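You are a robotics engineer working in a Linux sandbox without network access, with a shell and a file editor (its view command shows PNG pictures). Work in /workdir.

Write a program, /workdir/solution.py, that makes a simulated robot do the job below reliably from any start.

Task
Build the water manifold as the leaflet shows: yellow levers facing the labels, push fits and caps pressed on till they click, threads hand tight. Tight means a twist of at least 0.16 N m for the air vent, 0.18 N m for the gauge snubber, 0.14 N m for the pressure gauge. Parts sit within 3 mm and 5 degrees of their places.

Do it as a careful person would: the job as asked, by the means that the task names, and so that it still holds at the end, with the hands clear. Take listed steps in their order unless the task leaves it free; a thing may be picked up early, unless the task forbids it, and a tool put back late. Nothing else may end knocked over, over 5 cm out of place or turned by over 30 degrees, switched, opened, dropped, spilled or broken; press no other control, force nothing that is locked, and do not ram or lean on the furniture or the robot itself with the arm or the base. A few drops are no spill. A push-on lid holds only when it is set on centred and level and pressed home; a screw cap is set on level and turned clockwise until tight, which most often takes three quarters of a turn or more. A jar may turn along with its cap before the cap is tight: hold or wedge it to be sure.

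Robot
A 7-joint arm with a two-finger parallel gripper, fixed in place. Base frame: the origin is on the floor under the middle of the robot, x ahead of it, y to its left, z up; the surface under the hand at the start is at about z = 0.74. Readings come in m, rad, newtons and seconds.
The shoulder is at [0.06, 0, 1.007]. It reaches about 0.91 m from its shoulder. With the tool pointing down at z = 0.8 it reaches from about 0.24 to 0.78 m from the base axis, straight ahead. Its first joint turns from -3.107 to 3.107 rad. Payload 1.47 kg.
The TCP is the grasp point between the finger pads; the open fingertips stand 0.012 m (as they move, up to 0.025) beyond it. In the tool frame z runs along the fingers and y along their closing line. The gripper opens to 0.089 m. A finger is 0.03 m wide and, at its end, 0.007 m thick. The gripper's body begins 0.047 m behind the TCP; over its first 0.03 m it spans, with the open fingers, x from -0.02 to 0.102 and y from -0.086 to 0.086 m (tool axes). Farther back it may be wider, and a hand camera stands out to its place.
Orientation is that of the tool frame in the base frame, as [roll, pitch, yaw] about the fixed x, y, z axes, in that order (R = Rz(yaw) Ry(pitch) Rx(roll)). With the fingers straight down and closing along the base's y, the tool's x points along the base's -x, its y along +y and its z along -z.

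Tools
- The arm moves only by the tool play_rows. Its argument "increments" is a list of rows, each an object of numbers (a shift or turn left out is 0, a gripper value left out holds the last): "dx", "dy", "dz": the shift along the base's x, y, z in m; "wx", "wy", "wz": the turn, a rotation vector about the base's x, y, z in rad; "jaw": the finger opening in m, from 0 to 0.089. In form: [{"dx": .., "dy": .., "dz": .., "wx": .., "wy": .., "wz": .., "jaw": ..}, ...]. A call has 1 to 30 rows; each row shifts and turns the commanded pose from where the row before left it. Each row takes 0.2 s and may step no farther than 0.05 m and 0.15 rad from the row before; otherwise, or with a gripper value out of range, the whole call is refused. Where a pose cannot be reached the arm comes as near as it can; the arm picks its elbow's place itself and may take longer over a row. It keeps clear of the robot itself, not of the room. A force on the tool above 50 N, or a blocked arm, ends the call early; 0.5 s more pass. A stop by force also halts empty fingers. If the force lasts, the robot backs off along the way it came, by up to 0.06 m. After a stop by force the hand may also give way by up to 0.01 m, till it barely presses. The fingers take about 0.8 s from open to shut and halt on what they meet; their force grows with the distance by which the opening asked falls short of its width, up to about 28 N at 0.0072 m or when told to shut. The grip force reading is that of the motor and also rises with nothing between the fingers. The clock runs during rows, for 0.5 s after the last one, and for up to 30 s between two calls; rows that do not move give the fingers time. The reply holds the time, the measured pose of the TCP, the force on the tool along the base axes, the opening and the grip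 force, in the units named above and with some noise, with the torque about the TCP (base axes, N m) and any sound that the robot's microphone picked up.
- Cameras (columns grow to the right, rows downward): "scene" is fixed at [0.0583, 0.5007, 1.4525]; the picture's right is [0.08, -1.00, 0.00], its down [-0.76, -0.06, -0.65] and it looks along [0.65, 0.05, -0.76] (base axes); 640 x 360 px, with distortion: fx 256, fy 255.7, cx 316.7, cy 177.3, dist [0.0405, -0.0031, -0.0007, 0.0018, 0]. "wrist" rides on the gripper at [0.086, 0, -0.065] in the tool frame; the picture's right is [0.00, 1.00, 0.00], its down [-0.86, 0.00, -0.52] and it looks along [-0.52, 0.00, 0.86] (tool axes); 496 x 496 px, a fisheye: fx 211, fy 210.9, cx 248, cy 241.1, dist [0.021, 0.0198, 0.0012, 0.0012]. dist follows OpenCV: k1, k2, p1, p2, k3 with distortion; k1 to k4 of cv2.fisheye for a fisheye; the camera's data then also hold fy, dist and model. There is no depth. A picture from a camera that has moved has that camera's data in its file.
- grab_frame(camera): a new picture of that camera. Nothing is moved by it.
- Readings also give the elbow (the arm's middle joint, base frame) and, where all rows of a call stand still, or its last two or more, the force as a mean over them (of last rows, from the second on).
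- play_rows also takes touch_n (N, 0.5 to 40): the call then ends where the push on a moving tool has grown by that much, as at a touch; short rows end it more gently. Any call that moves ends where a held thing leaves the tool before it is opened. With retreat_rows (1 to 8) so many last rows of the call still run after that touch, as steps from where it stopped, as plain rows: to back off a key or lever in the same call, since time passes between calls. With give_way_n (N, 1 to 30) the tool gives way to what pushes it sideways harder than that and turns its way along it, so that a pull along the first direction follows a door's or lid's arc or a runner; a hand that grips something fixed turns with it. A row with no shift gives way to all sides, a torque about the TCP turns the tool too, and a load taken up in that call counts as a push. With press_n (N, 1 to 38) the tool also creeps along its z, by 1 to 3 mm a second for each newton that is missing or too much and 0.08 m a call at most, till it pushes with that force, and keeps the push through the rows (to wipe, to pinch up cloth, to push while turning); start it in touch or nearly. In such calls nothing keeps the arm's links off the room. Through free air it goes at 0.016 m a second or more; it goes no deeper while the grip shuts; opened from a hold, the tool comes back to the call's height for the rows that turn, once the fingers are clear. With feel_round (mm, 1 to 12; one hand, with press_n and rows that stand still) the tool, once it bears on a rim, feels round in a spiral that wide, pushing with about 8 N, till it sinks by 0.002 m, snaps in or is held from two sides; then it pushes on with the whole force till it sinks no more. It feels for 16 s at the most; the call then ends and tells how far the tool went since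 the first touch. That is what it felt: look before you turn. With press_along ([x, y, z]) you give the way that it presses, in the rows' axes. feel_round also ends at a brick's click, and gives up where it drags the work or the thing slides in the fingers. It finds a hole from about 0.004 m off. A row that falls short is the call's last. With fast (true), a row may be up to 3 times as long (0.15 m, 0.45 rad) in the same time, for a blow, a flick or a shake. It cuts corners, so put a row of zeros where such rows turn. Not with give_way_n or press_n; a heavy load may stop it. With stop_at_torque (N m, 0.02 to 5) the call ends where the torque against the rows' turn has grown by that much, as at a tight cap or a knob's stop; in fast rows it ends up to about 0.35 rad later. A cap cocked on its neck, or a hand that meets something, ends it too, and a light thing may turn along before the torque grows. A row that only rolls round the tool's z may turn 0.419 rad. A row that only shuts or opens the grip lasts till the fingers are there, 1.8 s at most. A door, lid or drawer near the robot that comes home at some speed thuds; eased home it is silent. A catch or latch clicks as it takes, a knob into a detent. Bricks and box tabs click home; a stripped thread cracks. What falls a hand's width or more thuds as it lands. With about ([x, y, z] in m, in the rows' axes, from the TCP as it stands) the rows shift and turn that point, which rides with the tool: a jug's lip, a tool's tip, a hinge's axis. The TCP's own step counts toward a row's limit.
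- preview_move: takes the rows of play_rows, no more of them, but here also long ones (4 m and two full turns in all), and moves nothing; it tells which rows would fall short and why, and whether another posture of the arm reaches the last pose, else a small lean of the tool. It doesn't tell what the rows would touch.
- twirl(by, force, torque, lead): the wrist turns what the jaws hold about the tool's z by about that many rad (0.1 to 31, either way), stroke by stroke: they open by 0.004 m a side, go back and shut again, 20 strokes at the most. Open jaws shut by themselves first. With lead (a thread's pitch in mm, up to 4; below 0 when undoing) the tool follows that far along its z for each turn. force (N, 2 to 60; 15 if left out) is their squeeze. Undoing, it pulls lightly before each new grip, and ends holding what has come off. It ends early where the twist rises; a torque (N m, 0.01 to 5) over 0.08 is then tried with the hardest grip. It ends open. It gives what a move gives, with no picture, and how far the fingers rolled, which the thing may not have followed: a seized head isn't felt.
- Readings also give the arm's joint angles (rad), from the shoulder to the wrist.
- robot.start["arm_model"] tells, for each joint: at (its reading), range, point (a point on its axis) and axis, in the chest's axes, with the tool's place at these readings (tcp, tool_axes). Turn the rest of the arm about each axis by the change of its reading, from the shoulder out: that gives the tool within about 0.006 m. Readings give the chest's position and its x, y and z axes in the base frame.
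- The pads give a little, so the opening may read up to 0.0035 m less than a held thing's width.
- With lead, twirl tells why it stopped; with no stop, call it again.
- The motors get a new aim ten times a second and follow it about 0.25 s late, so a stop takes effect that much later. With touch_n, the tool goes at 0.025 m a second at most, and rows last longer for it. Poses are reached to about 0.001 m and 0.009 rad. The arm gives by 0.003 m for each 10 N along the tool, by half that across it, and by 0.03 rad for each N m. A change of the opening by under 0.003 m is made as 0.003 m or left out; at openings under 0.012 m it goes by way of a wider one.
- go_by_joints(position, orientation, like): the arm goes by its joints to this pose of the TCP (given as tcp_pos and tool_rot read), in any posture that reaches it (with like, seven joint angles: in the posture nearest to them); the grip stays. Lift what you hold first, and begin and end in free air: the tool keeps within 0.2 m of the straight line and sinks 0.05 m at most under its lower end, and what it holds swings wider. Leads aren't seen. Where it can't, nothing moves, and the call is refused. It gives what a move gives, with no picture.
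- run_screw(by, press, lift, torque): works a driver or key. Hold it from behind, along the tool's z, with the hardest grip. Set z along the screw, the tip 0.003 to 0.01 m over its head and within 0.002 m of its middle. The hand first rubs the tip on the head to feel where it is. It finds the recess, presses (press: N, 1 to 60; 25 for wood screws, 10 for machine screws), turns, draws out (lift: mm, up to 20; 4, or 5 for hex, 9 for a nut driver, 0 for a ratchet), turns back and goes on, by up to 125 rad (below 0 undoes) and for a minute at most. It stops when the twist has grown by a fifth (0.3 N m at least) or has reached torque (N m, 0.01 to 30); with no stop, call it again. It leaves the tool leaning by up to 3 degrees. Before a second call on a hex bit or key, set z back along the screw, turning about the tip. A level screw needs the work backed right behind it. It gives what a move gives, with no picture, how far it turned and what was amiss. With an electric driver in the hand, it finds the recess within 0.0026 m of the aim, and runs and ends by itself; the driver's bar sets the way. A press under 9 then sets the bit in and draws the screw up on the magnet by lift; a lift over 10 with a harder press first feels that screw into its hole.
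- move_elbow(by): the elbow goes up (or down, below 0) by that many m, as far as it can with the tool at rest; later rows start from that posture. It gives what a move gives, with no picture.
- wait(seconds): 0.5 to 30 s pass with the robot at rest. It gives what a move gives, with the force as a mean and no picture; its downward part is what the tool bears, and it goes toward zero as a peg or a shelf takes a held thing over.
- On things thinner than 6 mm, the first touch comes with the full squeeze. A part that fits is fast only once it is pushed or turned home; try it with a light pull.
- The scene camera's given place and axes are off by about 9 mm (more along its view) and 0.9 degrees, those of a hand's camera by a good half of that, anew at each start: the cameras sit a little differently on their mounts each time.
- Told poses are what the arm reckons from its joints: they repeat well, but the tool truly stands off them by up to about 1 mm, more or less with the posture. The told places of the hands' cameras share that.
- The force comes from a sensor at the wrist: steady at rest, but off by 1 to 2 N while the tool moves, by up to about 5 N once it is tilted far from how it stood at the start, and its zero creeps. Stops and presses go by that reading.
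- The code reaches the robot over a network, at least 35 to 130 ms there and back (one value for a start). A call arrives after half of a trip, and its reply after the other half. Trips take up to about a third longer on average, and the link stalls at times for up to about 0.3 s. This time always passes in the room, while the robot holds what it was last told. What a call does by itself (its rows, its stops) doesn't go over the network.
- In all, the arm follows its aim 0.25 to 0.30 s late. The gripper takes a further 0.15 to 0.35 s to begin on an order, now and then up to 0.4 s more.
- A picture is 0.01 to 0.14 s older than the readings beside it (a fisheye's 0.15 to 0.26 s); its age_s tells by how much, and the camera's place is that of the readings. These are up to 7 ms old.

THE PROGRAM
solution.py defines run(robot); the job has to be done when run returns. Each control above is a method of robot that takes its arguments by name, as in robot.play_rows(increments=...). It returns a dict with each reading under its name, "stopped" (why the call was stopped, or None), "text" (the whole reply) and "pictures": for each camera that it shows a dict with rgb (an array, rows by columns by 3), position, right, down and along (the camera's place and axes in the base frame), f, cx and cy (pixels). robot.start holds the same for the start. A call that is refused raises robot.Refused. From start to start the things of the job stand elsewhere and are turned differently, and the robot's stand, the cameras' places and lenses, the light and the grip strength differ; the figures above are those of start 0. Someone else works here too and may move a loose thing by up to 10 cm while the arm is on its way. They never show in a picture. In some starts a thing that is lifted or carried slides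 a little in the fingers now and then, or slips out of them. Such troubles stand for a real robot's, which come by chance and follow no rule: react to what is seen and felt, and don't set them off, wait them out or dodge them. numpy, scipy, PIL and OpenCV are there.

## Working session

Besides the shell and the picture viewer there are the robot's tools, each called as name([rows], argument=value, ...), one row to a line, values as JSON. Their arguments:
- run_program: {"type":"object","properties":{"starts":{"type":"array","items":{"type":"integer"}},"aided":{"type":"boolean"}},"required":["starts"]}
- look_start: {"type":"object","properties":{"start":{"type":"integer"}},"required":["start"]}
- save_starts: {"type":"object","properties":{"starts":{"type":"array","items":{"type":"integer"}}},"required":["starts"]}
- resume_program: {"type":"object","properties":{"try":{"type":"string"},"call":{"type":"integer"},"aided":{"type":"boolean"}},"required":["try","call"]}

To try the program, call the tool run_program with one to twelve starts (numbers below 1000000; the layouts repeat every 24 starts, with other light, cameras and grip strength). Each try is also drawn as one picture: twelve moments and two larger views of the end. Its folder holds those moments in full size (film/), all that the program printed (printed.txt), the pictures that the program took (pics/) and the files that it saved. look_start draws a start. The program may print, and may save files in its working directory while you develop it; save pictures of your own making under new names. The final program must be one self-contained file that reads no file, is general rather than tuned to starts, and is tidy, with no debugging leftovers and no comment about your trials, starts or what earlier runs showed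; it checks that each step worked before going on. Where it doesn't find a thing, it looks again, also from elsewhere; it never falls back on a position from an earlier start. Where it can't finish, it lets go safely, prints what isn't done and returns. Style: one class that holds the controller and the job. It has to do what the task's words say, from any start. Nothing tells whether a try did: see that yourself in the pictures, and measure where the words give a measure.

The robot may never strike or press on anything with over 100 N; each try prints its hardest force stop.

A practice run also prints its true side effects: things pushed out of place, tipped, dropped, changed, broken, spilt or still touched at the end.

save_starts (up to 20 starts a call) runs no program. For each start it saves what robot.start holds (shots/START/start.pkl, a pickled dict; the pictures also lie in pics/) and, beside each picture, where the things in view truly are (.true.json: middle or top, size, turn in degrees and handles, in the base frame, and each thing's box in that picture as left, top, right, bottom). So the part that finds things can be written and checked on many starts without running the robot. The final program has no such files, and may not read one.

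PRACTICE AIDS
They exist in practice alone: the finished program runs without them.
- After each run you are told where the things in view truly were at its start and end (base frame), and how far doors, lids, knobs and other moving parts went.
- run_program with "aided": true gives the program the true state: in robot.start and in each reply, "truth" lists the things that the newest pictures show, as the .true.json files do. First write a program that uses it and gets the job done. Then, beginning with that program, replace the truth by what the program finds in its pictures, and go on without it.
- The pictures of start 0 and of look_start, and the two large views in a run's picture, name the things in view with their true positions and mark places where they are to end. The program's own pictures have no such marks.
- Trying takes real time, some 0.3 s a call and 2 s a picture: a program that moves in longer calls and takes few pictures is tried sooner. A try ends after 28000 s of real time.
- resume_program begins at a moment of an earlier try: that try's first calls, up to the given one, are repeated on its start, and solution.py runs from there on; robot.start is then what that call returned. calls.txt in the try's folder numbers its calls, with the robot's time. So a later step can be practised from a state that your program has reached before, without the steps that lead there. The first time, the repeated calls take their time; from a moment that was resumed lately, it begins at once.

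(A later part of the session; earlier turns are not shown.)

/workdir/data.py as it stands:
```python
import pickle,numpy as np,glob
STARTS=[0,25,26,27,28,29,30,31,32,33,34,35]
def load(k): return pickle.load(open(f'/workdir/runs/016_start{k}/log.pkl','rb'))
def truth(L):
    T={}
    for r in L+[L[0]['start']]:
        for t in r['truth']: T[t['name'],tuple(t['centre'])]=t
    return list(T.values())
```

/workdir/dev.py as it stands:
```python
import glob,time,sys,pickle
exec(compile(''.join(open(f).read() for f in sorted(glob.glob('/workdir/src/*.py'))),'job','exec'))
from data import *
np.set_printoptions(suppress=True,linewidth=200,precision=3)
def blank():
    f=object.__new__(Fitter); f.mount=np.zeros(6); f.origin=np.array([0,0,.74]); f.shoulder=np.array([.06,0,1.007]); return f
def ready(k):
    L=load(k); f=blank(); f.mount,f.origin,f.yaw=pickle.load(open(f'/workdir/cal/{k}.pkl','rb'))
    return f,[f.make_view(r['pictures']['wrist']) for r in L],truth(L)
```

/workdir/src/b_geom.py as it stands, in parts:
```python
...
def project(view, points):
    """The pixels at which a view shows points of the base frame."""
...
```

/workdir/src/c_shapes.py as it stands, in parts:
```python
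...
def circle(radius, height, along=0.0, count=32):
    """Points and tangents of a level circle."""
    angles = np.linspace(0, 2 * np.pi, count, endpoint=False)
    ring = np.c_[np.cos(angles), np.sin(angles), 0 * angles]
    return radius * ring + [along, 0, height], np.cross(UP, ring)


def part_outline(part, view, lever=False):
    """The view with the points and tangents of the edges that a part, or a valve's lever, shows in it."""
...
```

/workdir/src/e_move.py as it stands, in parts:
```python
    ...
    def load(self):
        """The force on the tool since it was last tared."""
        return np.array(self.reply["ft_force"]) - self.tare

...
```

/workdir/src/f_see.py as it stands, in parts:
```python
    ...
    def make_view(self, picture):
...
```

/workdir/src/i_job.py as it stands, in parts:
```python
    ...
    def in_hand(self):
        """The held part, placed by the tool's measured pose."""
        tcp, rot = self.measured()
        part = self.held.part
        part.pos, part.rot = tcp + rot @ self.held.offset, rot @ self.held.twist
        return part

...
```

run_program(starts=[0,25,27,29], aided=true)

```text
start 0: the program ran to its end; ended at 1006 s after 507 calls; force stops 0; side effects: none; picture: runs/018_start0/film.png
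truly, at the start (base frame, m): label bar middle [0.657, 0.283, 0.747], turned -45.0 degrees; push-fit valve middle [0.297, 0.456, 0.77], turned -46.0 degrees; red riser middle [0.374, 0.474, 0.799], turned -42.0 degrees; test cap middle [0.459, 0.269, 0.75], turned 43.0 degrees; push-fit valve middle [0.327, 0.422, 0.77], turned -53.0 degrees; red riser middle [0.445, 0.41, 0.799], turned -42.0 degrees; test cap middle [0.488, 0.21, 0.75], turned 125.0 degrees; push-fit valve middle [0.377, 0.354, 0.77], turned 97.0 degrees; blue riser middle [0.338, 0.507, 0.799], turned -42.0 degrees; test cap middle [0.545, 0.122, 0.75], turned -48.0 degrees; push-fit valve middle [0.254, 0.413, 0.77], turned 166.0 degrees; blue riser middle [0.48, 0.378, 0.799], turned -42.0 degrees; test cap middle [0.518, 0.256, 0.75], turned 143.0 degrees; push-fit valve middle [0.379, 0.569, 0.77], turned -97.0 degrees; blue riser middle [0.409, 0.442, 0.799], turned -42.0 degrees; test cap middle [0.598, 0.249, 0.75], turned -119.0 degrees
truly, at the end (base frame, m): label bar middle [0.657, 0.283, 0.747], turned -45.0 degrees; push-fit valve middle [0.297, 0.456, 0.77], turned -46.0 degrees; red riser middle [0.374, 0.474, 0.799], turned -42.0 degrees; test cap middle [0.459, 0.269, 0.75], turned 43.0 degrees; push-fit valve middle [0.327, 0.422, 0.77], turned -53.0 degrees; red riser middle [0.445, 0.41, 0.799], turned -42.0 degrees; test cap middle [0.488, 0.21, 0.75], turned 125.0 degrees; push-fit valve middle [0.377, 0.354, 0.77], turned 97.0 degrees; blue riser middle [0.338, 0.507, 0.799], turned -42.0 degrees; test cap middle [0.545, 0.122, 0.75], turned -48.0 degrees; push-fit valve middle [0.254, 0.413, 0.77], turned 166.0 degrees; blue riser middle [0.48, 0.378, 0.799],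 turned -42.0 degrees; test cap middle [0.518, 0.256, 0.75], turned 143.0 degrees; push-fit valve middle [0.379, 0.569, 0.77], turned -97.0 degrees; blue riser middle [0.409, 0.442, 0.799], turned -42.0 degrees; test cap middle [0.598, 0.249, 0.75], turned -119.0 degrees
Trying again: the gauge snubber doesn't go on.
Trying again: the gauge snubber isn't between the fingers.
Trying again: there is no gauge snubber within grasp.
Trying again: there is no gauge snubber within grasp.
Stopped: the gauge snubber couldn't be fitted. Not done: gauge snubber, pressure gauge, air vent, vent cap, valve, valve, valve, valve, valve, red riser, red riser, blue riser, blue riser, blue riser, label bar, test cap, test cap, test cap, test cap, test cap.
real 1067 s

start 25: the program ran to its end; ended at 177 s after 96 calls; force stops 0; side effects: none; picture: runs/018_start25/film.png
truly, at the start (base frame, m): label bar middle [0.535, 0.194, 0.747], turned -45.0 degrees; push-fit valve middle [0.13, 0.375, 0.77], turned -73.0 degrees; red riser middle [0.218, 0.423, 0.799], turned -44.0 degrees; test cap middle [0.458, 0.161, 0.75], turned 89.0 degrees; push-fit valve middle [0.395, 0.347, 0.77], turned -168.0 degrees; red riser middle [0.287, 0.357, 0.799], turned -44.0 degrees; test cap middle [0.379, 0.115, 0.75], turned -103.0 degrees; push-fit valve middle [0.39, 0.254, 0.77], turned 171.0 degrees; blue riser middle [0.183, 0.457, 0.799], turned -44.0 degrees; test cap middle [0.694, 0.244, 0.75], turned -175.0 degrees; push-fit valve middle [0.294, 0.26, 0.77], turned 3.0 degrees; blue riser middle [0.322, 0.323, 0.799], turned -44.0 degrees; test cap middle [0.357, 0.169, 0.75], turned -135.0 degrees; push-fit valve middle [0.291, 0.536, 0.77], turned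 53.0 degrees; blue riser middle [0.252, 0.39, 0.799], turned -44.0 degrees; test cap middle [0.498, 0.126, 0.75], turned 84.0 degrees
truly, at the end (base frame, m): label bar middle [0.535, 0.194, 0.747], turned -45.0 degrees; push-fit valve middle [0.13, 0.375, 0.77], turned -73.0 degrees; red riser middle [0.218, 0.423, 0.799], turned -44.0 degrees; test cap middle [0.458, 0.161, 0.75], turned 89.0 degrees; push-fit valve middle [0.395, 0.347, 0.77], turned -168.0 degrees; red riser middle [0.287, 0.357, 0.799], turned -44.0 degrees; test cap middle [0.379, 0.115, 0.75], turned -103.0 degrees; push-fit valve middle [0.39, 0.254, 0.77], turned 171.0 degrees; blue riser middle [0.183, 0.457, 0.799], turned -44.0 degrees; test cap middle [0.694, 0.244, 0.75], turned -175.0 degrees; push-fit valve middle [0.294, 0.26, 0.77], turned 3.0 degrees; blue riser middle [0.322, 0.323, 0.799], turned -44.0 degrees; test cap middle [0.357, 0.169, 0.75], turned -135.0 degrees; push-fit valve middle [0.291, 0.536, 0.77], turned 53.0 degrees; blue riser middle [0.252, 0.39, 0.799], turned -44.0 degrees; test cap middle [0.498, 0.126, 0.75], turned 84.0 degrees
Stopped: the arm doesn't get to its goal. Not done: gauge snubber, pressure gauge, air vent, vent cap, valve, valve, valve, valve, valve, red riser, red riser, blue riser, blue riser, blue riser, label bar, test cap, test cap, test cap, test cap, test cap.
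real 217 s

start 27: the program ran to its end; ended at 177 s after 96 calls; force stops 0; side effects: none; picture: runs/018_start27/film.png
truly, at the start (base frame, m): label bar middle [0.524, 0.229, 0.747], turned -41.0 degrees; push-fit valve middle [0.371, 0.401, 0.77], turned -6.0 degrees; red riser middle [0.249, 0.403, 0.799], turned -42.0 degrees; test cap middle [0.197, 0.369, 0.75], turned 133.0 degrees; push-fit valve middle [0.295, 0.543, 0.77], turned -146.0 degrees; red riser middle [0.32, 0.339, 0.799], turned -42.0 degrees; test cap middle [0.196, 0.297, 0.75], turned -22.0 degrees; push-fit valve middle [0.325, 0.205, 0.77], turned 11.0 degrees; blue riser middle [0.213, 0.435, 0.799], turned -42.0 degrees; test cap middle [0.363, 0.089, 0.75], turned -71.0 degrees; push-fit valve middle [0.367, 0.153, 0.77], turned 54.0 degrees; blue riser middle [0.356, 0.307, 0.799], turned -42.0 degrees; test cap middle [0.41, 0.059, 0.75], turned 131.0 degrees; push-fit valve middle [0.383, 0.234, 0.77], turned -17.0 degrees; blue riser middle [0.284, 0.371, 0.799], turned -42.0 degrees; test cap middle [0.498, 0.142, 0.75], turned 62.0 degrees
truly, at the end (base frame, m): label bar middle [0.524, 0.229, 0.747], turned -41.0 degrees; push-fit valve middle [0.371, 0.401, 0.77], turned -6.0 degrees; red riser middle [0.249, 0.403, 0.799], turned -42.0 degrees; test cap middle [0.197, 0.369, 0.75], turned 133.0 degrees; push-fit valve middle [0.295, 0.543, 0.77], turned -146.0 degrees; red riser middle [0.32, 0.339, 0.799], turned -42.0 degrees; test cap middle [0.196, 0.297, 0.75], turned -22.0 degrees; push-fit valve middle [0.325, 0.205, 0.77], turned 11.0 degrees; blue riser middle [0.213, 0.435, 0.799], turned -42.0 degrees; test cap middle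 [0.363, 0.089, 0.75], turned -71.0 degrees; push-fit valve middle [0.367, 0.153, 0.77], turned 54.0 degrees; blue riser middle [0.356, 0.307, 0.799], turned -42.0 degrees; test cap middle [0.41, 0.059, 0.75], turned 131.0 degrees; push-fit valve middle [0.383, 0.234, 0.77], turned -17.0 degrees; blue riser middle [0.284, 0.371, 0.799], turned -42.0 degrees; test cap middle [0.498, 0.142, 0.75], turned 62.0 degrees
Stopped: the arm doesn't get to its goal. Not done: gauge snubber, pressure gauge, air vent, vent cap, valve, valve, valve, valve, valve, red riser, red riser, blue riser, blue riser, blue riser, label bar, test cap, test cap, test cap, test cap, test cap.
real 211 s

start 29: the program ran to its end; ended at 177 s after 96 calls; force stops 0; side effects: none; picture: runs/018_start29/film.png
truly, at the start (base frame, m): label bar middle [0.546, 0.276, 0.747], turned -43.0 degrees; push-fit valve middle [0.407, 0.278, 0.77], turned -5.0 degrees; red riser middle [0.247, 0.477, 0.799], turned -44.0 degrees; test cap middle [0.341, 0.466, 0.75], turned -40.0 degrees; push-fit valve middle [0.31, 0.507, 0.77], turned -140.0 degrees; red riser middle [0.316, 0.411, 0.799], turned -44.0 degrees; test cap middle [0.23, 0.333, 0.75], turned -139.0 degrees; push-fit valve middle [0.436, 0.656, 0.77], turned -172.0 degrees; blue riser middle [0.212, 0.51, 0.799], turned -44.0 degrees; test cap middle [0.4, 0.144, 0.75], turned 164.0 degrees; push-fit valve middle [0.197, 0.374, 0.77], turned 20.0 degrees; blue riser middle [0.351, 0.378, 0.799], turned -44.0 degrees; test cap middle [0.352, 0.24, 0.75], turned 162.0 degrees; push-fit valve middle [0.436, 0.572, 0.77], turned -47.0 degrees; blue riser middle [0.282, 0.444, 0.799], turned -44.0 degrees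; test cap middle [0.561, 0.147, 0.75], turned 165.0 degrees
truly, at the end (base frame, m): label bar middle [0.546, 0.276, 0.747], turned -43.0 degrees; push-fit valve middle [0.407, 0.278, 0.77], turned -5.0 degrees; red riser middle [0.247, 0.477, 0.799], turned -44.0 degrees; test cap middle [0.341, 0.466, 0.75], turned -40.0 degrees; push-fit valve middle [0.31, 0.507, 0.77], turned -140.0 degrees; red riser middle [0.316, 0.411, 0.799], turned -44.0 degrees; test cap middle [0.23, 0.333, 0.75], turned -139.0 degrees; push-fit valve middle [0.436, 0.656, 0.77], turned -172.0 degrees; blue riser middle [0.212, 0.51, 0.799], turned -44.0 degrees; test cap middle [0.4, 0.144, 0.75], turned 164.0 degrees; push-fit valve middle [0.197, 0.374, 0.77], turned 20.0 degrees; blue riser middle [0.351, 0.378, 0.799], turned -44.0 degrees; test cap middle [0.352, 0.24, 0.75], turned 162.0 degrees; push-fit valve middle [0.436, 0.572, 0.77], turned -47.0 degrees; blue riser middle [0.282, 0.444, 0.799], turned -44.0 degrees; test cap middle [0.561, 0.147, 0.75], turned 165.0 degrees
Stopped: the arm doesn't get to its goal. Not done: gauge snubber, pressure gauge, air vent, vent cap, valve, valve, valve, valve, valve, red riser, red riser, blue riser, blue riser, blue riser, label bar, test cap, test cap, test cap, test cap, test cap.
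real 217 s
```

```bash
cd /workdir; head -120 runs/018_start0/trace.txt | cut -c1-260; echo ------; head -70 runs/018_start25/trace.txt | cut -c1-260
```

```text
    1 10.8 22  tcp [  -0.  -125.3  321.8] e [ 0.1  0.1 -0.4] F [ 0.3 -0.1  0.1] T 0.03 g 88.8 j3 -0.0 
    4 20.1 12  tcp [-227.3   10.6  171.9] e [ 0.  -0.1 -0.3] F [0.4 0.2 0.3] T 0.01 g 88.8 j3 0.1 
    7 24.4 12  tcp [-149.1   -1.1  152.6] e [0.1 0.  0.4] F [-0.1 -0.3  0.1] T 0.02 g 88.8 j3 -0.4 
    10 28.6 12  tcp [ -7.3 -39.1 146.4] e [0.2 0.2 0.5] F [0.4 0.3 0.6] T 0.02 g 88.8 j3 0.3 
    13 32.8 12  tcp [ 67.5  -9.1 152.3] e [0.3 0.  0.1] F [ 0.  -0.4  0.1] T 0.02 g 88.8 j3 -0.4 
    16 36.4 9  tcp [210.6 -25.4 162.8] e [ 0.5 -0.4  0.6] F [ 0.3 -0.2  0.1] T 0.04 g 88.8 j3 0.1 
    19 40.5 11  tcp [ 235.3 -148.9  162.3] e [0.3 0.1 0.1] F [-0.2 -0.4  0. ] T 0.03 g 88.8 j3 -0.6 
    22 43.9 8  tcp [ 195.7 -267.9  152.1] e [ 0.2 -0.3 -0.1] F [-0.2 -0.4  0.2] T 0.04 g 88.8 j3 -1.2 
    25 48.6 15  tcp [ 120.1 -195.7  151.8] e [-0.2 -0.3 -0.4] F [ 0.1 -0.3  0.2] T 0.03 g 88.8 j3 -0.2 
    28 53.5 15  tcp [ 135.1 -263.7  152.1] e [ 0.1  0.3 -0.1] F [0.2 0.4 0.3] T 0.02 g 88.8 j3 -0.2 
    31 57.1 9  tcp [  37.3 -166.1  152. ] e [ 0.  -0.1 -0.2] F [0.2 0.2 0.4] T 0.03 g 88.8 j3 -0.1 
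    34 63.5 23  tcp [ -95.1 -263.7  151.9] e [ 0.3  0.1 -0.3] F [-0.1 -0.1  0.1] T 0.02 g 88.8 j3 0.0 
    37 67.9 13  tcp [-155.  -182.7  162. ] e [ 0.4 -0.4 -0.2] F [ 0.5 -0.3  0.3] T 0.04 g 88.8 j3 0.1 
    40 73.3 18  tcp [-124.3 -263.9  162. ] e [ 0.4 -0.3 -0.2] F [0.2 0.3 0.3] T 0.03 g 88.8 j3 -0.0 
    43 76.7 8  tcp [-250.7 -243.5  162.4] e [-0.5 -0.5  0.2] F [0.5 0.  0.1] T 0.04 g 88.8 j3 0.2 
    46 80.9 12  tcp [-259.7 -135.   162.7] e [0.5 0.1 0.5] F [ 0.1 -0.2  0.1] T 0.03 g 88.8 j3 -0.2 
    49 114.2 9  tcp [-246.1  -87.3  162.4] e [-0.1  0.   0.2] F [ 0.  -0.1  0.2] T 0.0 g 88.8 j3 -0.4 
    52 118.4 12  tcp [-231.2 -221.2  162. ] e [-0.3  0.2 -0.2] F [0.1 0.1 0.3] T 0.01 g 88.8 j3 -0.1 
    55 122.1 9  tcp [ -94.7 -248.8  162. ] e [ 0.7 -0.1 -0.2] F [0.1 0.6 0.5] T 0.02 g 88.8 j3 -0.3 
    58 125.7 9  tcp [ -88.3 -143.8  162.1] e [ 0.   0.1 -0.1] F [0.  0.  0.2] T 0.0 g 88.8 j3 -0.3 
    61 130.1 13  tcp [ -44.6 -249.5  152.1] e [-0.1 -0.3 -0.1] F [-0.2 -0.2  0.3] T 0.01 g 88.8 j3 -0.8 
    64 134.8 14  tcp [  56.  -142.3  152.4] e [0.6 0.  0.2] F [ 0.  -0.3  0.5] T 0.0 g 88.8 j3 -0.4 
    67 138.4 9  tcp [ 164.7 -249.1  152.5] e [0.  0.2 0.3] F [-0.2  0.3  0.5] T -0.01 g 88.8 j3 -0.5 
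    70 143.2 15  tcp [ 134.5 -147.1  152.1] e [ 0.5 -0.3 -0.1] F [-0.2 -0.1  0.2] T 0.01 g 88.8 j3 -0.8 
    73 146.7 9  tcp [ 247.7 -252.3  152.2] e [-0.2  0.   0. ] F [-0.4 -0.1  0.2] T 0.02 g 88.8 j3 -0.9 
    76 150.1 8  tcp [ 298.2 -124.3  161.6] e [-0.4 -0.3 -0.6] F [-0.2  0.1  0.1] T -0.01 g 88.8 j3 -0.4 
    79 153.7 9  tcp [224.5  22.9 162. ] e [ 0.5 -0.3 -0.2] F [0.  0.  0.6] T 0.01 g 88.8 j3 -0.6 
    82 157.6 10  tcp [133.7  25.  152.5] e [0.  0.3 0.3] F [ 0.1 -0.2  0.1] T 0.02 g 88.8 j3 -0.3 
    85 160.9 8  tcp [  6.2  -5.4 146.4] e [ 0.  -0.3  0.1] F [-0.1  0.2  0.2] T 0.0 g 88.8 j3 -0.5 
    88 164.2 7  tcp [-81.8  35.4 152.3] e [ 0.3 -0.2  0.1] F [0.  0.  0.2] T 0.01 g 88.8 j3 -0.4 
    91 167.6 8  tcp [-213.9   44.7  172.4] e [ 0.  -0.1  0.2] F [-0.2  0.   0.3] T -0.01 g 88.8 j3 -0.6 
93 169 STOCK 20 origin [624.9 442.5 739.6] yaw 314.97 mount [ 0.3 -1.7 -1.   2.6  5.5 13. ]
93 169    test cap [  68.7 -260.8    0. ] yaw 45.0 tilt 0.0 0.34
93 169    label bar [136.9 -89.6   0. ] yaw -0.1 tilt 0.0 0.33
93 169    pressure gauge [ 224.4 -162.1    0. ] yaw 45.0 tilt 0.0 0.32
93 169    vent cap [ -54.7 -283.1    0. ] yaw 45.0 tilt 0.0 0.31
93 169    test cap [ 118.8 -155.7    0. ] yaw 45.0 tilt 0.0 0.30
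93 169    valve [-258.5  -82.1    0. ] yaw -52.8 tilt 0.0 0.30
93 169    valve [-114.5 -241.6    0. ] yaw 142.3 tilt 0.0 0.30
93 169    test cap [  57.2 -207.2    0. ] yaw 45.0 tilt 0.0 0.30
93 169    test cap [   6.5 -239.6    0. ] yaw 45.0 tilt 0.0 0.30
93 169    valve [-237.8 -286.8    0. ] yaw -148.7 tilt 0.0 0.28
93 169    valve [-194.1 -220.5    0. ] yaw -9.8 tilt 0.0 0.27
93 169    valve [-239.7 -217.5    0. ] yaw -1.7 tilt 0.0 0.27
93 169    test cap [ 170.7 -282.9    0. ] yaw 45.0 tilt 0.0 0.25
93 169    gauge snubber [  23.4 -153.4    0. ] yaw 45.0 tilt 0.0 0.21
93 169    air vent [-41.9 -77.8   0. ] yaw 45.0 tilt 0.0 0.17
93 169    blue riser [-246.7 -158.     8. ] yaw 45.0 tilt 0.0 0.16
93 169    blue riser [ -55.7 -147.9    8. ] yaw 45.0 tilt 0.0 0.11
93 169    red riser [-103.3 -150.3    8. ] yaw 45.0 tilt 0.0 0.11
93 169    red riser [-199.  -155.3    8. ] yaw 45.0 tilt 0.0 0.10
93 169    blue riser [-150.9 -153.2    8. ] yaw 45.0 tilt 0.0 0.09
93 169 MOVE fit gauge snubber [  23.4 -153.4    0. ] yaw 45.0 tilt 0.0 > [165.   0.  58.] lean 25 h 4 ahead 0 flat 0 head 0 cost 2.1
93 169 pick
    94 202.1 14  tcp [  24.4 -159.2  121.4] e [ 0.5 -0.8 -0.2] F [-0.1 -0.5  0.7] T 0.01 g 88.8 j3 -0.5 
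96 203 LOCATE gauge snubber 0.21 [0. 0. 0.]
    97 205.1 3  tcp [  23.8 -159.1   72.9] e [ 0.2 -0.3 -0.1] F [-0.2 -0.3  0.5] T 0.0 g 38.8 j3 -0.3 
    98 207.3 1 {'touch_n': 5} tcp [  23.9 -158.8   32.8] e [ 0.5 -0.2 -0.2] F [-0.4 -0.2  0.6] T -0.02 g 38.8 j3 -0.2 
    99 208.5 1  tcp [  23.6 -158.7   33. ] e [0.3 0.1 0. ] F [-0.2  0.1  0.8] T -0.02 g 28.8 j3 -0.2 
    100 209.7 3  foot [  23.3 -154.    27.7] e [-0.2 -0.2 -0.3] F [-0.4 -0.2 -0.9] T -0.02 g 28.8 j3 -0.3 
100 210 enter
    101 213.0 11  foot [165.1   0.1  80.6] e [0.1 0.  0.1] F [-0.2  0.4 -0.5] T -0.02 g 28.8 j3 -0.3 
103 214 HOLD gauge snubber str 0.11 foot fw 1.0 up 4.4 tilt 3.7 yaw 0.1
    104 214.9 1  foot [165.7   0.4  73.9] e [ 0.7 -0.2  0.4] F [-0.3 -0.7  0.2] T -0.02 g 28.8 j3 -0.3 
    105 215.7 1  foot [164.9  -0.1  73.7] e [ 0.6 -0.1  0.2] F [0.2 0.1 0.6] T -0.03 g 28.8 j3 -0.3 
    106 216.9 1 {'touch_n': 4} foot [164.1   0.7  70.8] e [ 0.6  1.  13. ] F [-0.1  1.8 -0.4] T -0.01 g 28.8 j3 -0.3 ["stopped in row 1: the force on the tool changed by as much as was asked; the commanded pose now lies on the row's line, as far along as the t
    107 234.6 2 {'press_n': 9, 'feel_round': 4, 'press_along': [0, 0, -1]} foot [164.1   0.5  67.1] e [ 0.6  0.  -3.8] F [-10.5  -3.6  10. ] T 0.04 g 28.8 j3 -0.3 ['the tool went since the first touch: [0.0001, -0.0009, -0.0001]']
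107 235 TROUBLE in enter the gauge snubber doesn't go on
107 235 recover
    108 235.4 1  foot [164.3   0.3  67.3] e [ 0.2 -0.2  0.2] F [-4.7 -1.1  2.1] T 0.02 g 28.8 j3 -0.3 
    109 236.2 1  foot [164.3   0.3  67.3] e [ 0.9  0.1 -0.8] F [-4.2 -1.7  1.2] T 0.04 g 28.8 j3 -0.3 
    110 236.9 1  foot [164.5   0.3  68.5] e [ 1.6  0.2 -0.2] F [-2.4 -0.2 -0.7] T 0.01 g 28.8 j3 -0.3 
    111 238.7 1 {'touch_n': 12} foot [165.2   1.4  99.4] e [2.7 0.5 0.7] F [ 0.3 -0.2 -0.1] T -0.02 g 28.8 j3 -0.3 
111 239 put_down
    112 243.0 13  foot [ 129.6 -222.3   17.8] e [2.6 0.1 0.9] F [ 0.1 -0.1 -0.4] T 0.01 g 28.8 j3 -0.7 
    113 243.8 1  foot [ 128.6 -223.5   17.7] e [0.7 0.2 0.7] F [-0.2 -0.2 -0.3] T 0.0 g 28.8 j3 -0.7 
115 245 HOLD gauge snubber str 0.2 foot fw -1.7 up -8.4 tilt 0.2 yaw 0.0
    116 245.8 1  foot [ 127.9 -223.7   10.1] e [-0.1  0.6  0. ] F [-0.2  0.1 -0.1] T 0.0 g 28.8 j3 -0.7 
    117 247.3 1 {'touch_n': 4} foot [ 128.4 -223.2   -3.6] e [0.6 0.6 4.4] F [-0.6  0.   1.6] T 0.02 g 28.8 j3 -0.7 ["stopped in row 1: the force on the tool changed by as much as was asked; the commanded pose now lies on the row's line, as far along as the to
    118 248.1 1  foot [ 127.9 -222.6   -3.6] e [ 0.1  0.8 -0. ] F [ 0.  -0.4  1.4] T -0.01 g 28.8 j3 -0.7 
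    119 249.3 1  tcp [ 125.6 -224.4   33.2] e [ 0.1  0.9 -0. ] F [ 0.2 -0.1  1. ] T 0.03 g 39.2 j3 -0.7 
    120 251.1 1  tcp [ 125.7 -224.9   71.7] e [-0.2  0.5  0.6] F [ 0.3 -0.2  1.3] T 0.03 g 39.2 j3 -0.9 
    121 255.9 17  tcp [-227.3   11.   172.2] e [ 0.2  0.3 -0. ] F [ 0.3 -0.1  1.3] T 0.0 g 88.8 j3 -0.2 
    124 260.8 12  tcp [-149.1   -0.4  152.1] e [ 0.6  0.4 -0.1] F [0.5 0.  1.1] T 0.02 g 88.8 j3 -0.8 
    127 265.7 12  tcp [ -8.  -38.8 142.8] e [-0.2  0.9  0.6] F [0.3 0.5 1.4] T -0.02 g 88.8 j3 -0.1 
    130 270.4 12  tcp [ 66.5  -8.6 152.3] e [0.  1.1 0.1] F [0.2 0.1 1.6] T 0.0 g 88.8 j3 -0.7 
    133 274.4 9  tcp [209.3 -25.6 162.3] e [-0.7  0.4  0.1] F [0.  0.1 1.5] T -0.02 g 88.8 j3 -0.3 
    136 278.9 11  tcp [ 234.9 -148.6  162.6] e [0.2 0.6 0.4] F [ 0.  -0.1  1. ] T 0.02 g 88.8 j3 -0.9 
    139 282.6 8  tcp [ 194.6 -267.2  152.1] e [ 0.   0.9 -0.1] F [ 0.3 -0.5  1.2] T 0.04 g 88.8 j3 -1.4 
    142 288.1 15  tcp [ 119.1 -194.9  152.2] e [-0.3  1.1 -0. ] F [ 0.3 -0.2  1.3] T 0.01 g 88.8 j3 -0.5 
    145 293.8 15  tcp [ 134.9 -263.3  151.7] e [ 0.2  0.7 -0.5] F [0.3 0.5 1.6] T 0.0 g 88.8 j3 -0.4 
    148 297.9 9  tcp [  36.1 -165.4  152. ] e [-0.3  1.2 -0.2] F [0.1 0.1 1.6] T -0.03 g 88.8 j3 -0.4 
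    151 305.8 23  tcp [ -96.4 -263.5  151.9] e [-0.5  1.1 -0.3] F [ 0.2 -0.3  1. ] T 0.04 g 88.8 j3 -0.3 
    154 311.0 13  tcp [-156.1 -181.8  162.1] e [ 0.2  1.  -0.1] F [ 0.4 -0.4  1.4] T 0.03 g 88.8 j3 -0.2 
    157 317.3 18  tcp [-125.1 -263.9  161.7] e [-0.2  0.3 -0.5] F [0.2 0.3 1.5] T -0.03 g 88.8 j3 -0.3 
    160 321.0 8  tcp [-251.2 -241.9  162.3] e [0.2 0.9 0.1] F [0.2 0.4 1.4] T -0.03 g 88.8 j3 -0.1 
    163 325.7 12  tcp [-260.8 -134.9  162.3] e [-0.2  1.   0.1] F [ 0.3 -0.4  1.3] T 0.01 g 88.8 j3 -0.5 
    166 341.8 9  tcp [-247.   -86.5  162.2] e [-0.2  1.2 -0. ] F [0. 0. 1.] T 0.01 g 88.8 j3 -0.8 
    169 346.6 12  tcp [-231.2 -220.5  162.4] e [0.1 0.7 0.2] F [-0.1  0.1  1.5] T -0.04 g 88.8 j3 -0.4 
    172 350.6 9  tcp [ -95.4 -248.7  162.3] e [0.2 0.5 0.1] F [0.1 0.4 1.2] T -0.03 g 88.8 j3 -0.6 
    175 354.6 9  tcp [ -88.9 -142.8  162.2] e [ 0.3  1.2 -0. ] F [0.2 0.2 1.2] T -0.03 g 88.8 j3 -0.7 
    178 359.7 13  tcp [ -45.1 -248.7  152.4] e [0.1 0.6 0.2] F [ 0.  -0.1  1.3] T 0.02 g 88.8 j3 -1.6 
    181 364.9 14  tcp [  54.7 -142.2  152.2] e [-0.2  1.  -0. ] F [-0.1 -0.1  1.5] T -0.02 g 88.8 j3 -0.5 
    184 368.9 9  tcp [ 164.3 -249.1  152.5] e [-0.3  0.4  0.3] F [0.4 0.5 1.5] T -0.01 g 88.8 j3 -0.6 
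    187 374.3 15  tcp [ 133.5 -146.6  152.1] e [ 0.2  0.8 -0.1] F [ 0.3 -0.3  1.2] T 0.03 g 88.8 j3 -1.0 
    190 378.2 9  tcp [ 247.4 -251.1  152.1] e [ 0.4  1.  -0.1] F [ 0.1 -0.1  1.2] T 0.01 g 88.8 j3 -1.0 
    193 381.9 8  tcp [ 298.1 -123.4  162.3] e [0.2 0.4 0.1] F [0.1 0.  1.2] T -0.01 g 88.8 j3 -0.6 
    196 385.9 9  tcp [222.9  23.3 162.7] e [-0.3  1.1  0.5] F [ 0.1 -0.3  1.7] T 0.03 g 88.8 j3 -0.7 
    199 390.1 10  tcp [133.2  25.1 152.4] e [-0.3  0.7  0.2] F [0.3 0.1 1.2] T -0.01 g 88.8 j3 -0.5 
    202 393.9 8  tcp [  5.7  -4.9 142.5] e [-0.   0.5  0.3] F [0.  0.1 1.3] T -0.01 g 88.8 j3 -0.6 
    205 397.6 7  tcp [-82.5  36.1 151.9] e [ 0.3  0.8 -0.3] F [0.2 0.1 1.4] T -0.02 g 88.8 j3 -0.5 
    208 401.4 8  tcp [-214.5   45.6  172.3] e [0.2 0.9 0.1] F [-0.4  0.1  1.1] T -0.04 g 88.8 j3 -0.7 
210 402 STOCK 20 origin [624.9 442.5 739.6] yaw 314.97 mount [ 0.3 -1.7 -1.   2.6  5.5 13. ]
210 402    label bar [136.9 -89.6   0. ] yaw -0.0 tilt 0.0 0.34
210 402    vent cap [ -54.5 -283.2    0. ] yaw 45.0 tilt 0.0 0.33
210 402    test cap [  68.9 -260.8    0. ] yaw 45.0 tilt 0.0 0.33
210 402    test cap [  57.3 -207.1    0. ] yaw 45.0 tilt 0.0 0.32
210 402    pressure gauge [ 224.1 -161.8    0. ] yaw 45.0 tilt 0.0 0.32
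210 402    valve [-258.5  -82.1    0. ] yaw -52.5 tilt 0.0 0.31
210 402    test cap [   6.6 -239.5    0. ] yaw 45.0 tilt 0.0 0.31
------
    1 12.6 22  tcp [  -0.2 -125.5  322. ] e [-0.2  0.1 -0.2] F [ 0.1  0.3 -1.3] T -0.01 g 88.9 j3 0.2 
    4 22.7 13  tcp [-227.3   10.6  172.4] e [ 0.  -0.1  0.2] F [-0.4  0.4 -1.4] T -0.04 g 88.9 j3 0.4 
    7 27.1 12  tcp [-148.8   -1.3  152.3] e [ 0.2 -0.4  0.1] F [ 0.4  0.  -1.7] T 0.01 g 88.9 j3 -0.1 
    10 31.4 12  tcp [ -7.3 -39.1 146.3] e [0.2 0.2 0.4] F [-0.7  0.6 -1. ] T -0.04 g 88.9 j3 0.4 
    13 35.6 12  tcp [ 67.7  -9.1 152.2] e [ 0.4 -0.1  0. ] F [ 0.6 -0.1 -1.4] T 0.01 g 88.9 j3 -0.2 
    16 39.3 9  tcp [209.9 -25.7 162.4] e [-0.2 -0.1  0.2] F [-0.4  0.4 -1.5] T -0.03 g 88.9 j3 0.3 
    19 43.3 11  tcp [ 236.  -149.6  162. ] e [ 0.3 -0.8 -0.2] F [ 1.  -0.3 -1.5] T 0.03 g 88.9 j3 -0.0 
    22 46.7 8  tcp [ 195.4 -268.2  152.2] e [-0.2 -0.3  0. ] F [ 1.2 -0.5 -1.1] T -0.02 g 88.9 j3 0.0 
    25 51.5 15  tcp [ 120.2 -195.4  152.4] e [ 0.1 -0.2  0.2] F [ 0.   0.3 -1.5] T 0.0 g 88.9 j3 -0.9 
    28 56.3 15  tcp [ 135.5 -263.9  152. ] e [ 0.2 -0.1 -0.2] F [-1.  -0.1 -0.4] T -0.05 g 88.9 j3 -1.4 
    31 59.9 9  tcp [  37.8 -166.2  152.2] e [ 0.3 -0.5  0. ] F [-0.9  0.4 -0.8] T -0.05 g 88.9 j3 -1.3 
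    34 66.4 23  tcp [ -95.4 -264.4  152.1] e [-0.4 -0.2 -0.1] F [ 1.2 -0.6 -1.3] T -0.02 g 88.9 j3 0.7 
    37 70.8 13  tcp [-155.3 -182.4  162.6] e [ 0.4 -0.   0.4] F [ 0.2  0.3 -1.5] T -0.02 g 88.9 j3 0.4 
    40 76.2 18  tcp [-124.1 -264.   162.3] e [ 0.5 -0.5  0.1] F [-1.   0.4 -0.4] T -0.03 g 88.9 j3 -1.0 
    43 79.6 8  tcp [-250.5 -243.1  162.5] e [-0.1 -0.4  0.3] F [-0.7  0.1 -1.1] T -0.04 g 88.9 j3 -0.7 
    46 83.8 12  tcp [-259.8 -134.9  162. ] e [ 0.5  0.2 -0.2] F [-0.1  0.2 -1.6] T -0.01 g 88.9 j3 0.1 
    49 117.1 9  tcp [-246.1  -87.9  162.2] e [-0.5 -0.4  0. ] F [ 0.6 -0.3 -1.9] T 0.02 g 88.9 j3 0.1 
    52 121.4 12  tcp [-230.6 -221.3  162.2] e [-0.  -0.3  0. ] F [-0.3  0.1 -1. ] T -0.03 g 88.9 j3 -0.3 
    55 125.0 9  tcp [ -95.7 -249.4  161.9] e [-0.5  0.2 -0.3] F [-0.6  0.4 -1. ] T -0.04 g 88.9 j3 -0.9 
    58 128.7 9  tcp [ -88.  -143.8  162.2] e [ 0.2 -0.1  0. ] F [ 0.   0.  -1.2] T -0.01 g 88.9 j3 -0.7 
    61 133.1 13  tcp [ -44.7 -249.4  151.6] e [-0.1 -0.2 -0.6] F [ 1.2 -0.3 -1.5] T 0.01 g 88.9 j3 0.1 
    64 137.8 14  tcp [  55.6 -142.5  152. ] e [ 0.1  0.1 -0.2] F [-0.7  0.4 -0.7] T -0.06 g 88.9 j3 -1.2 
    67 141.4 9  tcp [ 165.1 -249.1  151.9] e [ 0.3 -0.1 -0.3] F [-0.9  0.1 -1. ] T -0.07 g 88.9 j3 -1.4 
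    70 146.3 15  tcp [ 134.3 -147.1  151.8] e [ 0.3 -0.1 -0.4] F [ 0.6 -0.4 -1.4] T 0.03 g 88.9 j3 -0.5 
    73 149.9 9  tcp [ 248.2 -252.4  152.2] e [-0.  -0.4  0. ] F [ 0.8 -0.4 -1.3] T 0.03 g 88.9 j3 -0.7 
    76 153.4 8  tcp [ 298.4 -123.7  162.6] e [ 0.3 -0.   0.4] F [ 0.  -0.3 -1.3] T 0.02 g 88.9 j3 -2.0 
    79 157.0 9  tcp [224.3  22.8 161.9] e [ 0.2 -0.2 -0.3] F [ 0.7 -0.5 -1.6] T 0.05 g 88.9 j3 -2.4 
    82 160.9 10  tcp [134.6  24.6 152.5] e [ 0.3 -0.5  0.3] F [-0.2  0.2 -1.3] T -0.01 g 88.9 j3 -2.0 
    85 164.3 8  tcp [  6.6  -5.3 147.5] e [ 0.4 -0.4  0.3] F [ 0.2  0.1 -1.4] T 0.01 g 88.9 j3 -2.1 
    88 167.6 7  tcp [-82.   34.9 152. ] e [-0.2 -0.3 -0.2] F [-0.1  0.3 -1.5] T -0.01 g 88.9 j3 -2.1 
    91 170.6 8  tcp [-176.6   45.1  153.6] e [ 26.6 -26.2 -18.6] F [-0.1  0.2 -1.9] T -0.01 g 88.9 j3 -1.6 ['out of reach, approached as far as the arm can: row 6 (row 6: joint 1 at its end (1 is at the shoulder); short by 0.039 m and 0.07 rad)']
    92 171.4 2  tcp [-176.8   44.7  153.2] e [ 26.2 -26.3 -19. ] F [ 0.2  0.  -1.5] T 0.01 g 88.9 j3 -1.6 ['out of reach, approached as far as the arm can: row 1 (row 1: joint 1 at its end (1 is at the shoulder); short by 0.021 m and 0.035 rad)']
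    93 172.2 2  tcp [-176.8   44.7  153.3] e [ 26.2 -26.3 -18.9] F [ 0.  -0.1 -1.4] T 0.01 g 88.9 j3 -1.6 ['out of reach, approached as far as the arm can: row 1 (row 1: joint 1 at its end (1 is at the shoulder); short by 0.021 m and 0.035 rad)']
93 172 TROUBLE in take_stock the arm doesn't get to its goal
    94 175.7 14  tcp [  -0.1 -205.6  241.5] e [-0.2 -0.  -0.7] F [-0.1  0.3 -1.6] T -0.01 g 88.9 j3 -0.9 
```

```bash
cd /workdir; cat > rl.py <<'EOF'
# loads the pictures of a run
from dev import *
import cv2
def pics(run):
    L=[]
    with open(f'/workdir/runs/{run}/pics.pkl','rb') as o:
        while 1:
            try: r=pickle.load(o)
            except EOFError: break
            r['pic']['rgb']=cv2.imdecode(r['pic']['rgb'],1); L.append(r)
    return L
def state(r,last=None):
    f=blank(); s=last or r; f.mount,f.origin,f.yaw,f.wood=s['mount'],s['origin'],s['yaw'],s['wood']; f.reply=r['reply']; f.held=r['held']
    return f,f.make_view(r['pic'])
def draw(view,sets,box=None,z=3):
    im=view.lens['rgb'][...,::-1].copy(); im=cv2.resize(im,None,fx=z,fy=z,interpolation=cv2.INTER_CUBIC)
    for pts,col in sets:
        for x,y in project(view,pts): cv2.circle(im,(int((x+.5)*z),int((y+.5)*z)),1,col,-1)
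    if box: x0,y0,x1,y1=box; im=im[y0*z:y1*z,x0*z:x1*z]
    return im
def tile(ims,n,out='/workdir/v/a.png'):
    while len(ims)%n: ims.append(ims[0]*0)
    cv2.imwrite(out,np.vstack([np.hstack(ims[i:i+n]) for i in range(0,len(ims),n)]))
EOF
cat > t17.py <<'EOF'
from rl import *
L=pics('018_start0'); ims=[]
for r in L:
    if r['held']:
        f,v=state(r); p=f.in_hand(); ims.append(draw(v,[(part_outline(p,v)[1],(0,255,0))],(150,170,350,370))); print(r['n'])
tile(ims,2)
for r in pics('018_start25')[:31]: print(r['n'],np.round(r['reply']['joint angles'],1))
EOF
python3 t17.py; sed -n 120,400p runs/018_start0/trace.txt | grep -v '^    ' | grep -v '^[0-9]* [0-9]*    ' | cut -c1-200
```

```text
103
115
222
3 [ 0.4 -0.4  0.2  2.4  0.3  0.7 -0.3]
6 [ 0.7  0.3  0.4  2.1 -0.   0.3 -0.2]
9 [ 1.2  0.2 -0.1  2.1 -0.6  0.5  1.2]
12 [ 0.3  0.1  0.4  2.3  0.6  0.4 -1.2]
15 [ 0.8  0.2 -0.2  2.2 -0.5  0.3  0.8]
18 [ 0.1  0.2  0.3  2.1  0.4  0.4 -0.8]
21 [ 0.2 -0.1 -0.   2.5 -0.5  0.3  0.8]
24 [ 0.2 -0.4  0.   2.8 -0.7  0.5  1.4]
27 [ 1.1 -0.5 -0.9  2.8 -0.4  0.3 -0.2]
30 [ 1.6 -1.  -1.4  2.4 -0.5  1.2 -1.7]
33 [ 1.8 -0.7 -1.3  2.6 -0.4  0.7 -1. ]
36 [ 0.6 -0.4  0.7  2.6 -0.3  1.   2.1]
39 [ 0.8 -0.4  0.4  2.7 -0.5  0.4  1.2]
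42 [ 1.8 -0.9 -1.   2.8 -0.3  0.8 -1.1]
45 [ 1.9 -0.5 -0.7  2.8 -0.1  0.3 -0.5]
48 [ 1.2 -0.1  0.1  2.5 -0.7  0.4  1.1]
51 [ 1.2  0.1  0.1  2.2 -0.7  0.8  1.7]
54 [ 1.5 -0.4 -0.3  2.8 -0.5  0.2  0.5]
57 [ 1.5 -0.9 -0.9  2.9 -0.5  0.6 -0.5]
60 [ 1.5 -0.3 -0.7  2.7 -0.4  0.2  0.1]
63 [ 0.9 -0.6  0.1  2.9 -0.6  0.7  1.5]
66 [ 1.6 -0.5 -1.2  2.7 -0.5  0.3 -0.4]
69 [ 1.4 -1.  -1.4  2.5 -0.6  0.9 -1.2]
72 [ 0.8 -0.2 -0.5  2.6 -0.7  0.2  0.8]
75 [ 0.7 -0.3 -0.7  2.7 -0.8  0.2  0.7]
78 [ 2.1 -0.3 -2.   2.3 -0.2  0.3 -0.3]
81 [ 2.9 -0.5 -2.4  1.9 -0.8  0.5  0.8]
84 [ 2.6 -0.7 -2.   2.  -0.8  0.5  0.1]
87 [ 2.8 -0.4 -2.1  2.2 -0.9  0.3  0.7]
90 [ 3.  -0.6 -2.1  2.1 -1.   0.5  0.6]
96 [ 1.9 -1.4 -0.9  2.7 -1.2  1.3  0.8]
210 402 MOVE fit gauge snubber [ 129.3 -220.8    0. ] yaw 45.0 tilt 0.0 > [165.   0.  58.] lean 25 h 4 ahead 0 flat 0 head -30 cost 2.1
210 402 pick
215 435 LOCATE gauge snubber 0.16 [-0.4 -0.4  0. ]
219 441 enter
222 445 HOLD gauge snubber str 0.17 foot fw -1.4 up -5.3 tilt 6.1 yaw 0.1
231 463 TROUBLE in screw_on the gauge snubber isn't between the fingers
231 463 recover
322 617 STOCK 19 origin [624.9 442.5 739.6] yaw 314.97 mount [ 0.3 -1.7 -1.   2.6  5.5 13. ]
322 617 TROUBLE in next_move there is no gauge snubber within grasp
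322 617 recover
413 798 STOCK 19 origin [624.9 442.5 739.6] yaw 314.97 mount [ 0.3 -1.7 -1.   2.6  5.5 13. ]
413 798 TROUBLE in next_move there is no gauge snubber within grasp
413 798 recover
504 976 STOCK 19 origin [624.9 442.5 739.6] yaw 314.97 mount [ 0.3 -1.7 -1.   2.6  5.5 13. ]
504 976 TROUBLE in fit the gauge snubber couldn't be fitted
```

View /workdir/v/a.png

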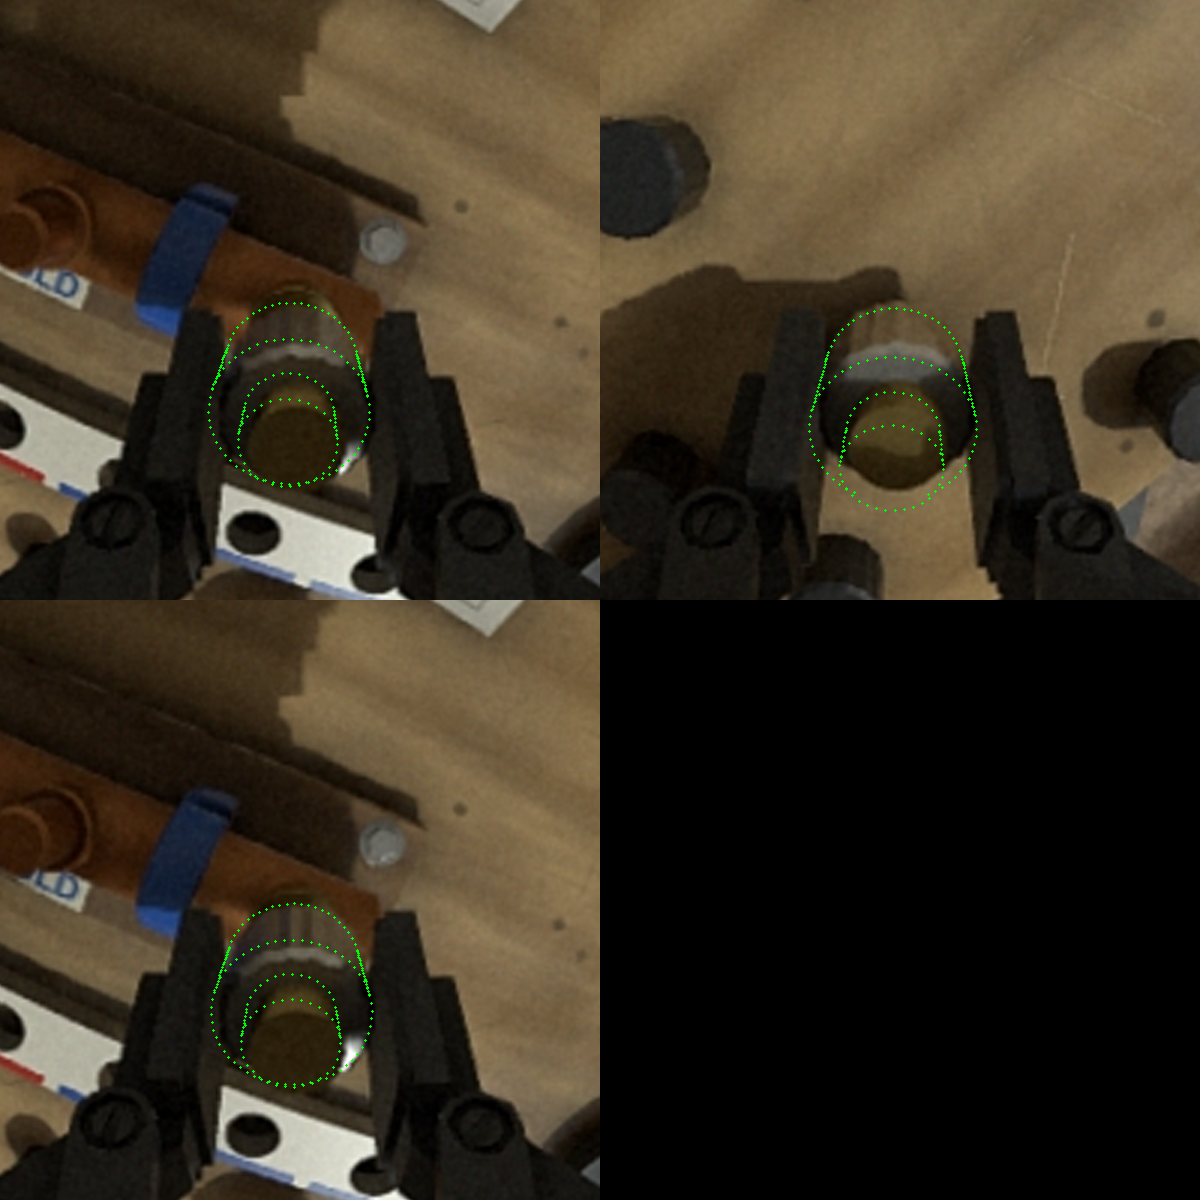

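```bash
cd /workdir; grep -n -A22 '^219 441 enter' runs/018_start0/trace.txt | cut -c1-330; sed -n 215,233p runs/018_start0/calls.txt | cut -c1-200
```

```text
144:219 441 enter
145-    220 444.3 11  foot [165.    0.6  80.5] e [0.3 0.5 0. ] F [0.2 0.2 0.6] T -0.03 g 28.8 j3 0.4 
146-222 445 HOLD gauge snubber str 0.17 foot fw -1.4 up -5.3 tilt 6.1 yaw 0.1
147-    223 446.3 1  foot [165.1  -0.5  73.4] e [-0.2 -0.5 -0.1] F [-0.2  0.5  0.2] T -0.02 g 28.8 j3 0.4 
148-    224 447.1 1  foot [164.5  -0.4  73.7] e [-0.9 -0.4  0.2] F [-0.1  0.  -0.1] T -0.02 g 28.8 j3 0.4 
149-    225 447.9 1  foot [165.3   0.6  73. ] e [-0.3 -0.2 -0.5] F [-0.3  0.  -0.3] T -0.03 g 28.8 j3 0.4 
150-    226 448.7 1  foot [165.4   0.5  73.1] e [ 0.3 -0.1 -0.4] F [-0.4 -0.1  0. ] T -0.03 g 28.8 j3 0.4 
151-    227 449.5 1  foot [164.5  -0.3  73.4] e [-0.3 -0.  -0.1] F [-0.3  0.1  0. ] T -0.04 g 28.8 j3 0.4 
152-    228 450.9 1 {'touch_n': 4} foot [164.4  -0.6  62. ] e [-0.6 -0.1  3.9] F [-0.6 -0.3  1. ] T -0.02 g 28.8 j3 0.4 ["stopped in row 1: the force on the tool changed by as much as was asked; the commanded pose now lies on the row's line, as far along as the tool got"]
153-    229 454.3 14 {'stop_at_torque': 0.18} foot [163.8  -0.8  62.7] e [-0.7  0.9  1.1] F [-1.5  1.4  2.5] T 0.02 g 28.8 j3 -0.2 
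154-    230 459.3 14  tcp [165.3  -0.5 100.6] e [ 0.1 -0.5  0.4] F [ 0.3 -0.1  1.1] T 0.01 g 0.0 j3 0.4 
155-    231 462.7 14 {'stop_at_torque': 0.18} foot [164.8  -1.   61.3] e [ 0.  -0.   0.1] F [ 0.4 -0.1  1. ] T 0.02 g 0.0 j3 -0.2 
156-231 463 TROUBLE in screw_on the gauge snubber isn't between the fingers
157-231 463 recover
158-    232 463.9 1  tcp [164.8  -1.   99.9] e [ 0.  -0.   0.1] F [-0.1 -0.3  1.2] T 0.03 g 10.0 j3 -0.2 
159-    233 469.4 16  tcp [-227.8   10.5  172.7] e [-0.5  0.2  0.5] F [0.4 0.1 1.3] T -0.01 g 88.8 j3 0.4 
160-    236 474.0 12  tcp [-149.5   -1.1  152.9] e [-0.2  0.3  0.7] F [-0.1 -0.5  0.9] T 0.01 g 88.8 j3 -0.1 
161-    239 478.6 12  tcp [ -7.5 -39.2 143. ] e [-0.1  0.2  0.8] F [0.1 0.3 1. ] T -0.03 g 88.8 j3 0.6 
162-    242 483.2 12  tcp [ 67.2  -9.6 152.9] e [-0.3 -0.1  0.7] F [0.2 0.  0.7] T 0.0 g 88.8 j3 -0.1 
163-    245 487.1 9  tcp [209.9 -25.4 162.8] e [-0.1  0.1  0.6] F [0.4 0.2 1.1] T 0.0 g 88.8 j3 0.3 
164-    248 491.5 11  tcp [ 234.7 -149.5  162.9] e [-0.6  0.1  0.7] F [ 0.3 -0.3  1.1] T 0.02 g 88.8 j3 -0.2 
165-    251 495.1 8  tcp [ 195.2 -268.2  152.3] e [-0.3 -0.2  0.1] F [-0.1 -0.4  1. ] T 0.06 g 88.8 j3 -0.5 
166-    254 500.6 15  tcp [ 119.6 -195.   152.6] e [0.  0.6 0.4] F [ 0.3 -0.2  1.2] T 0.0 g 88.8 j3 0.1 
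215 434.7 s grab_frame
216 436.3 s play_rows
217 438.5 s play_rows
218 439.9 s play_rows
219 441.1 s play_rows
220 444.3 s play_rows
221 445.3 s wait
222 445.4 s grab_frame
223 446.3 s play_rows
224 447.1 s play_rows
225 447.9 s play_rows
226 448.7 s play_rows
227 449.5 s play_rows
228 450.9 s play_rows
229 454.3 s play_rows
230 459.3 s play_rows
231 462.7 s play_rows
232 463.9 s play_rows
233 469.4 s play_rows
```

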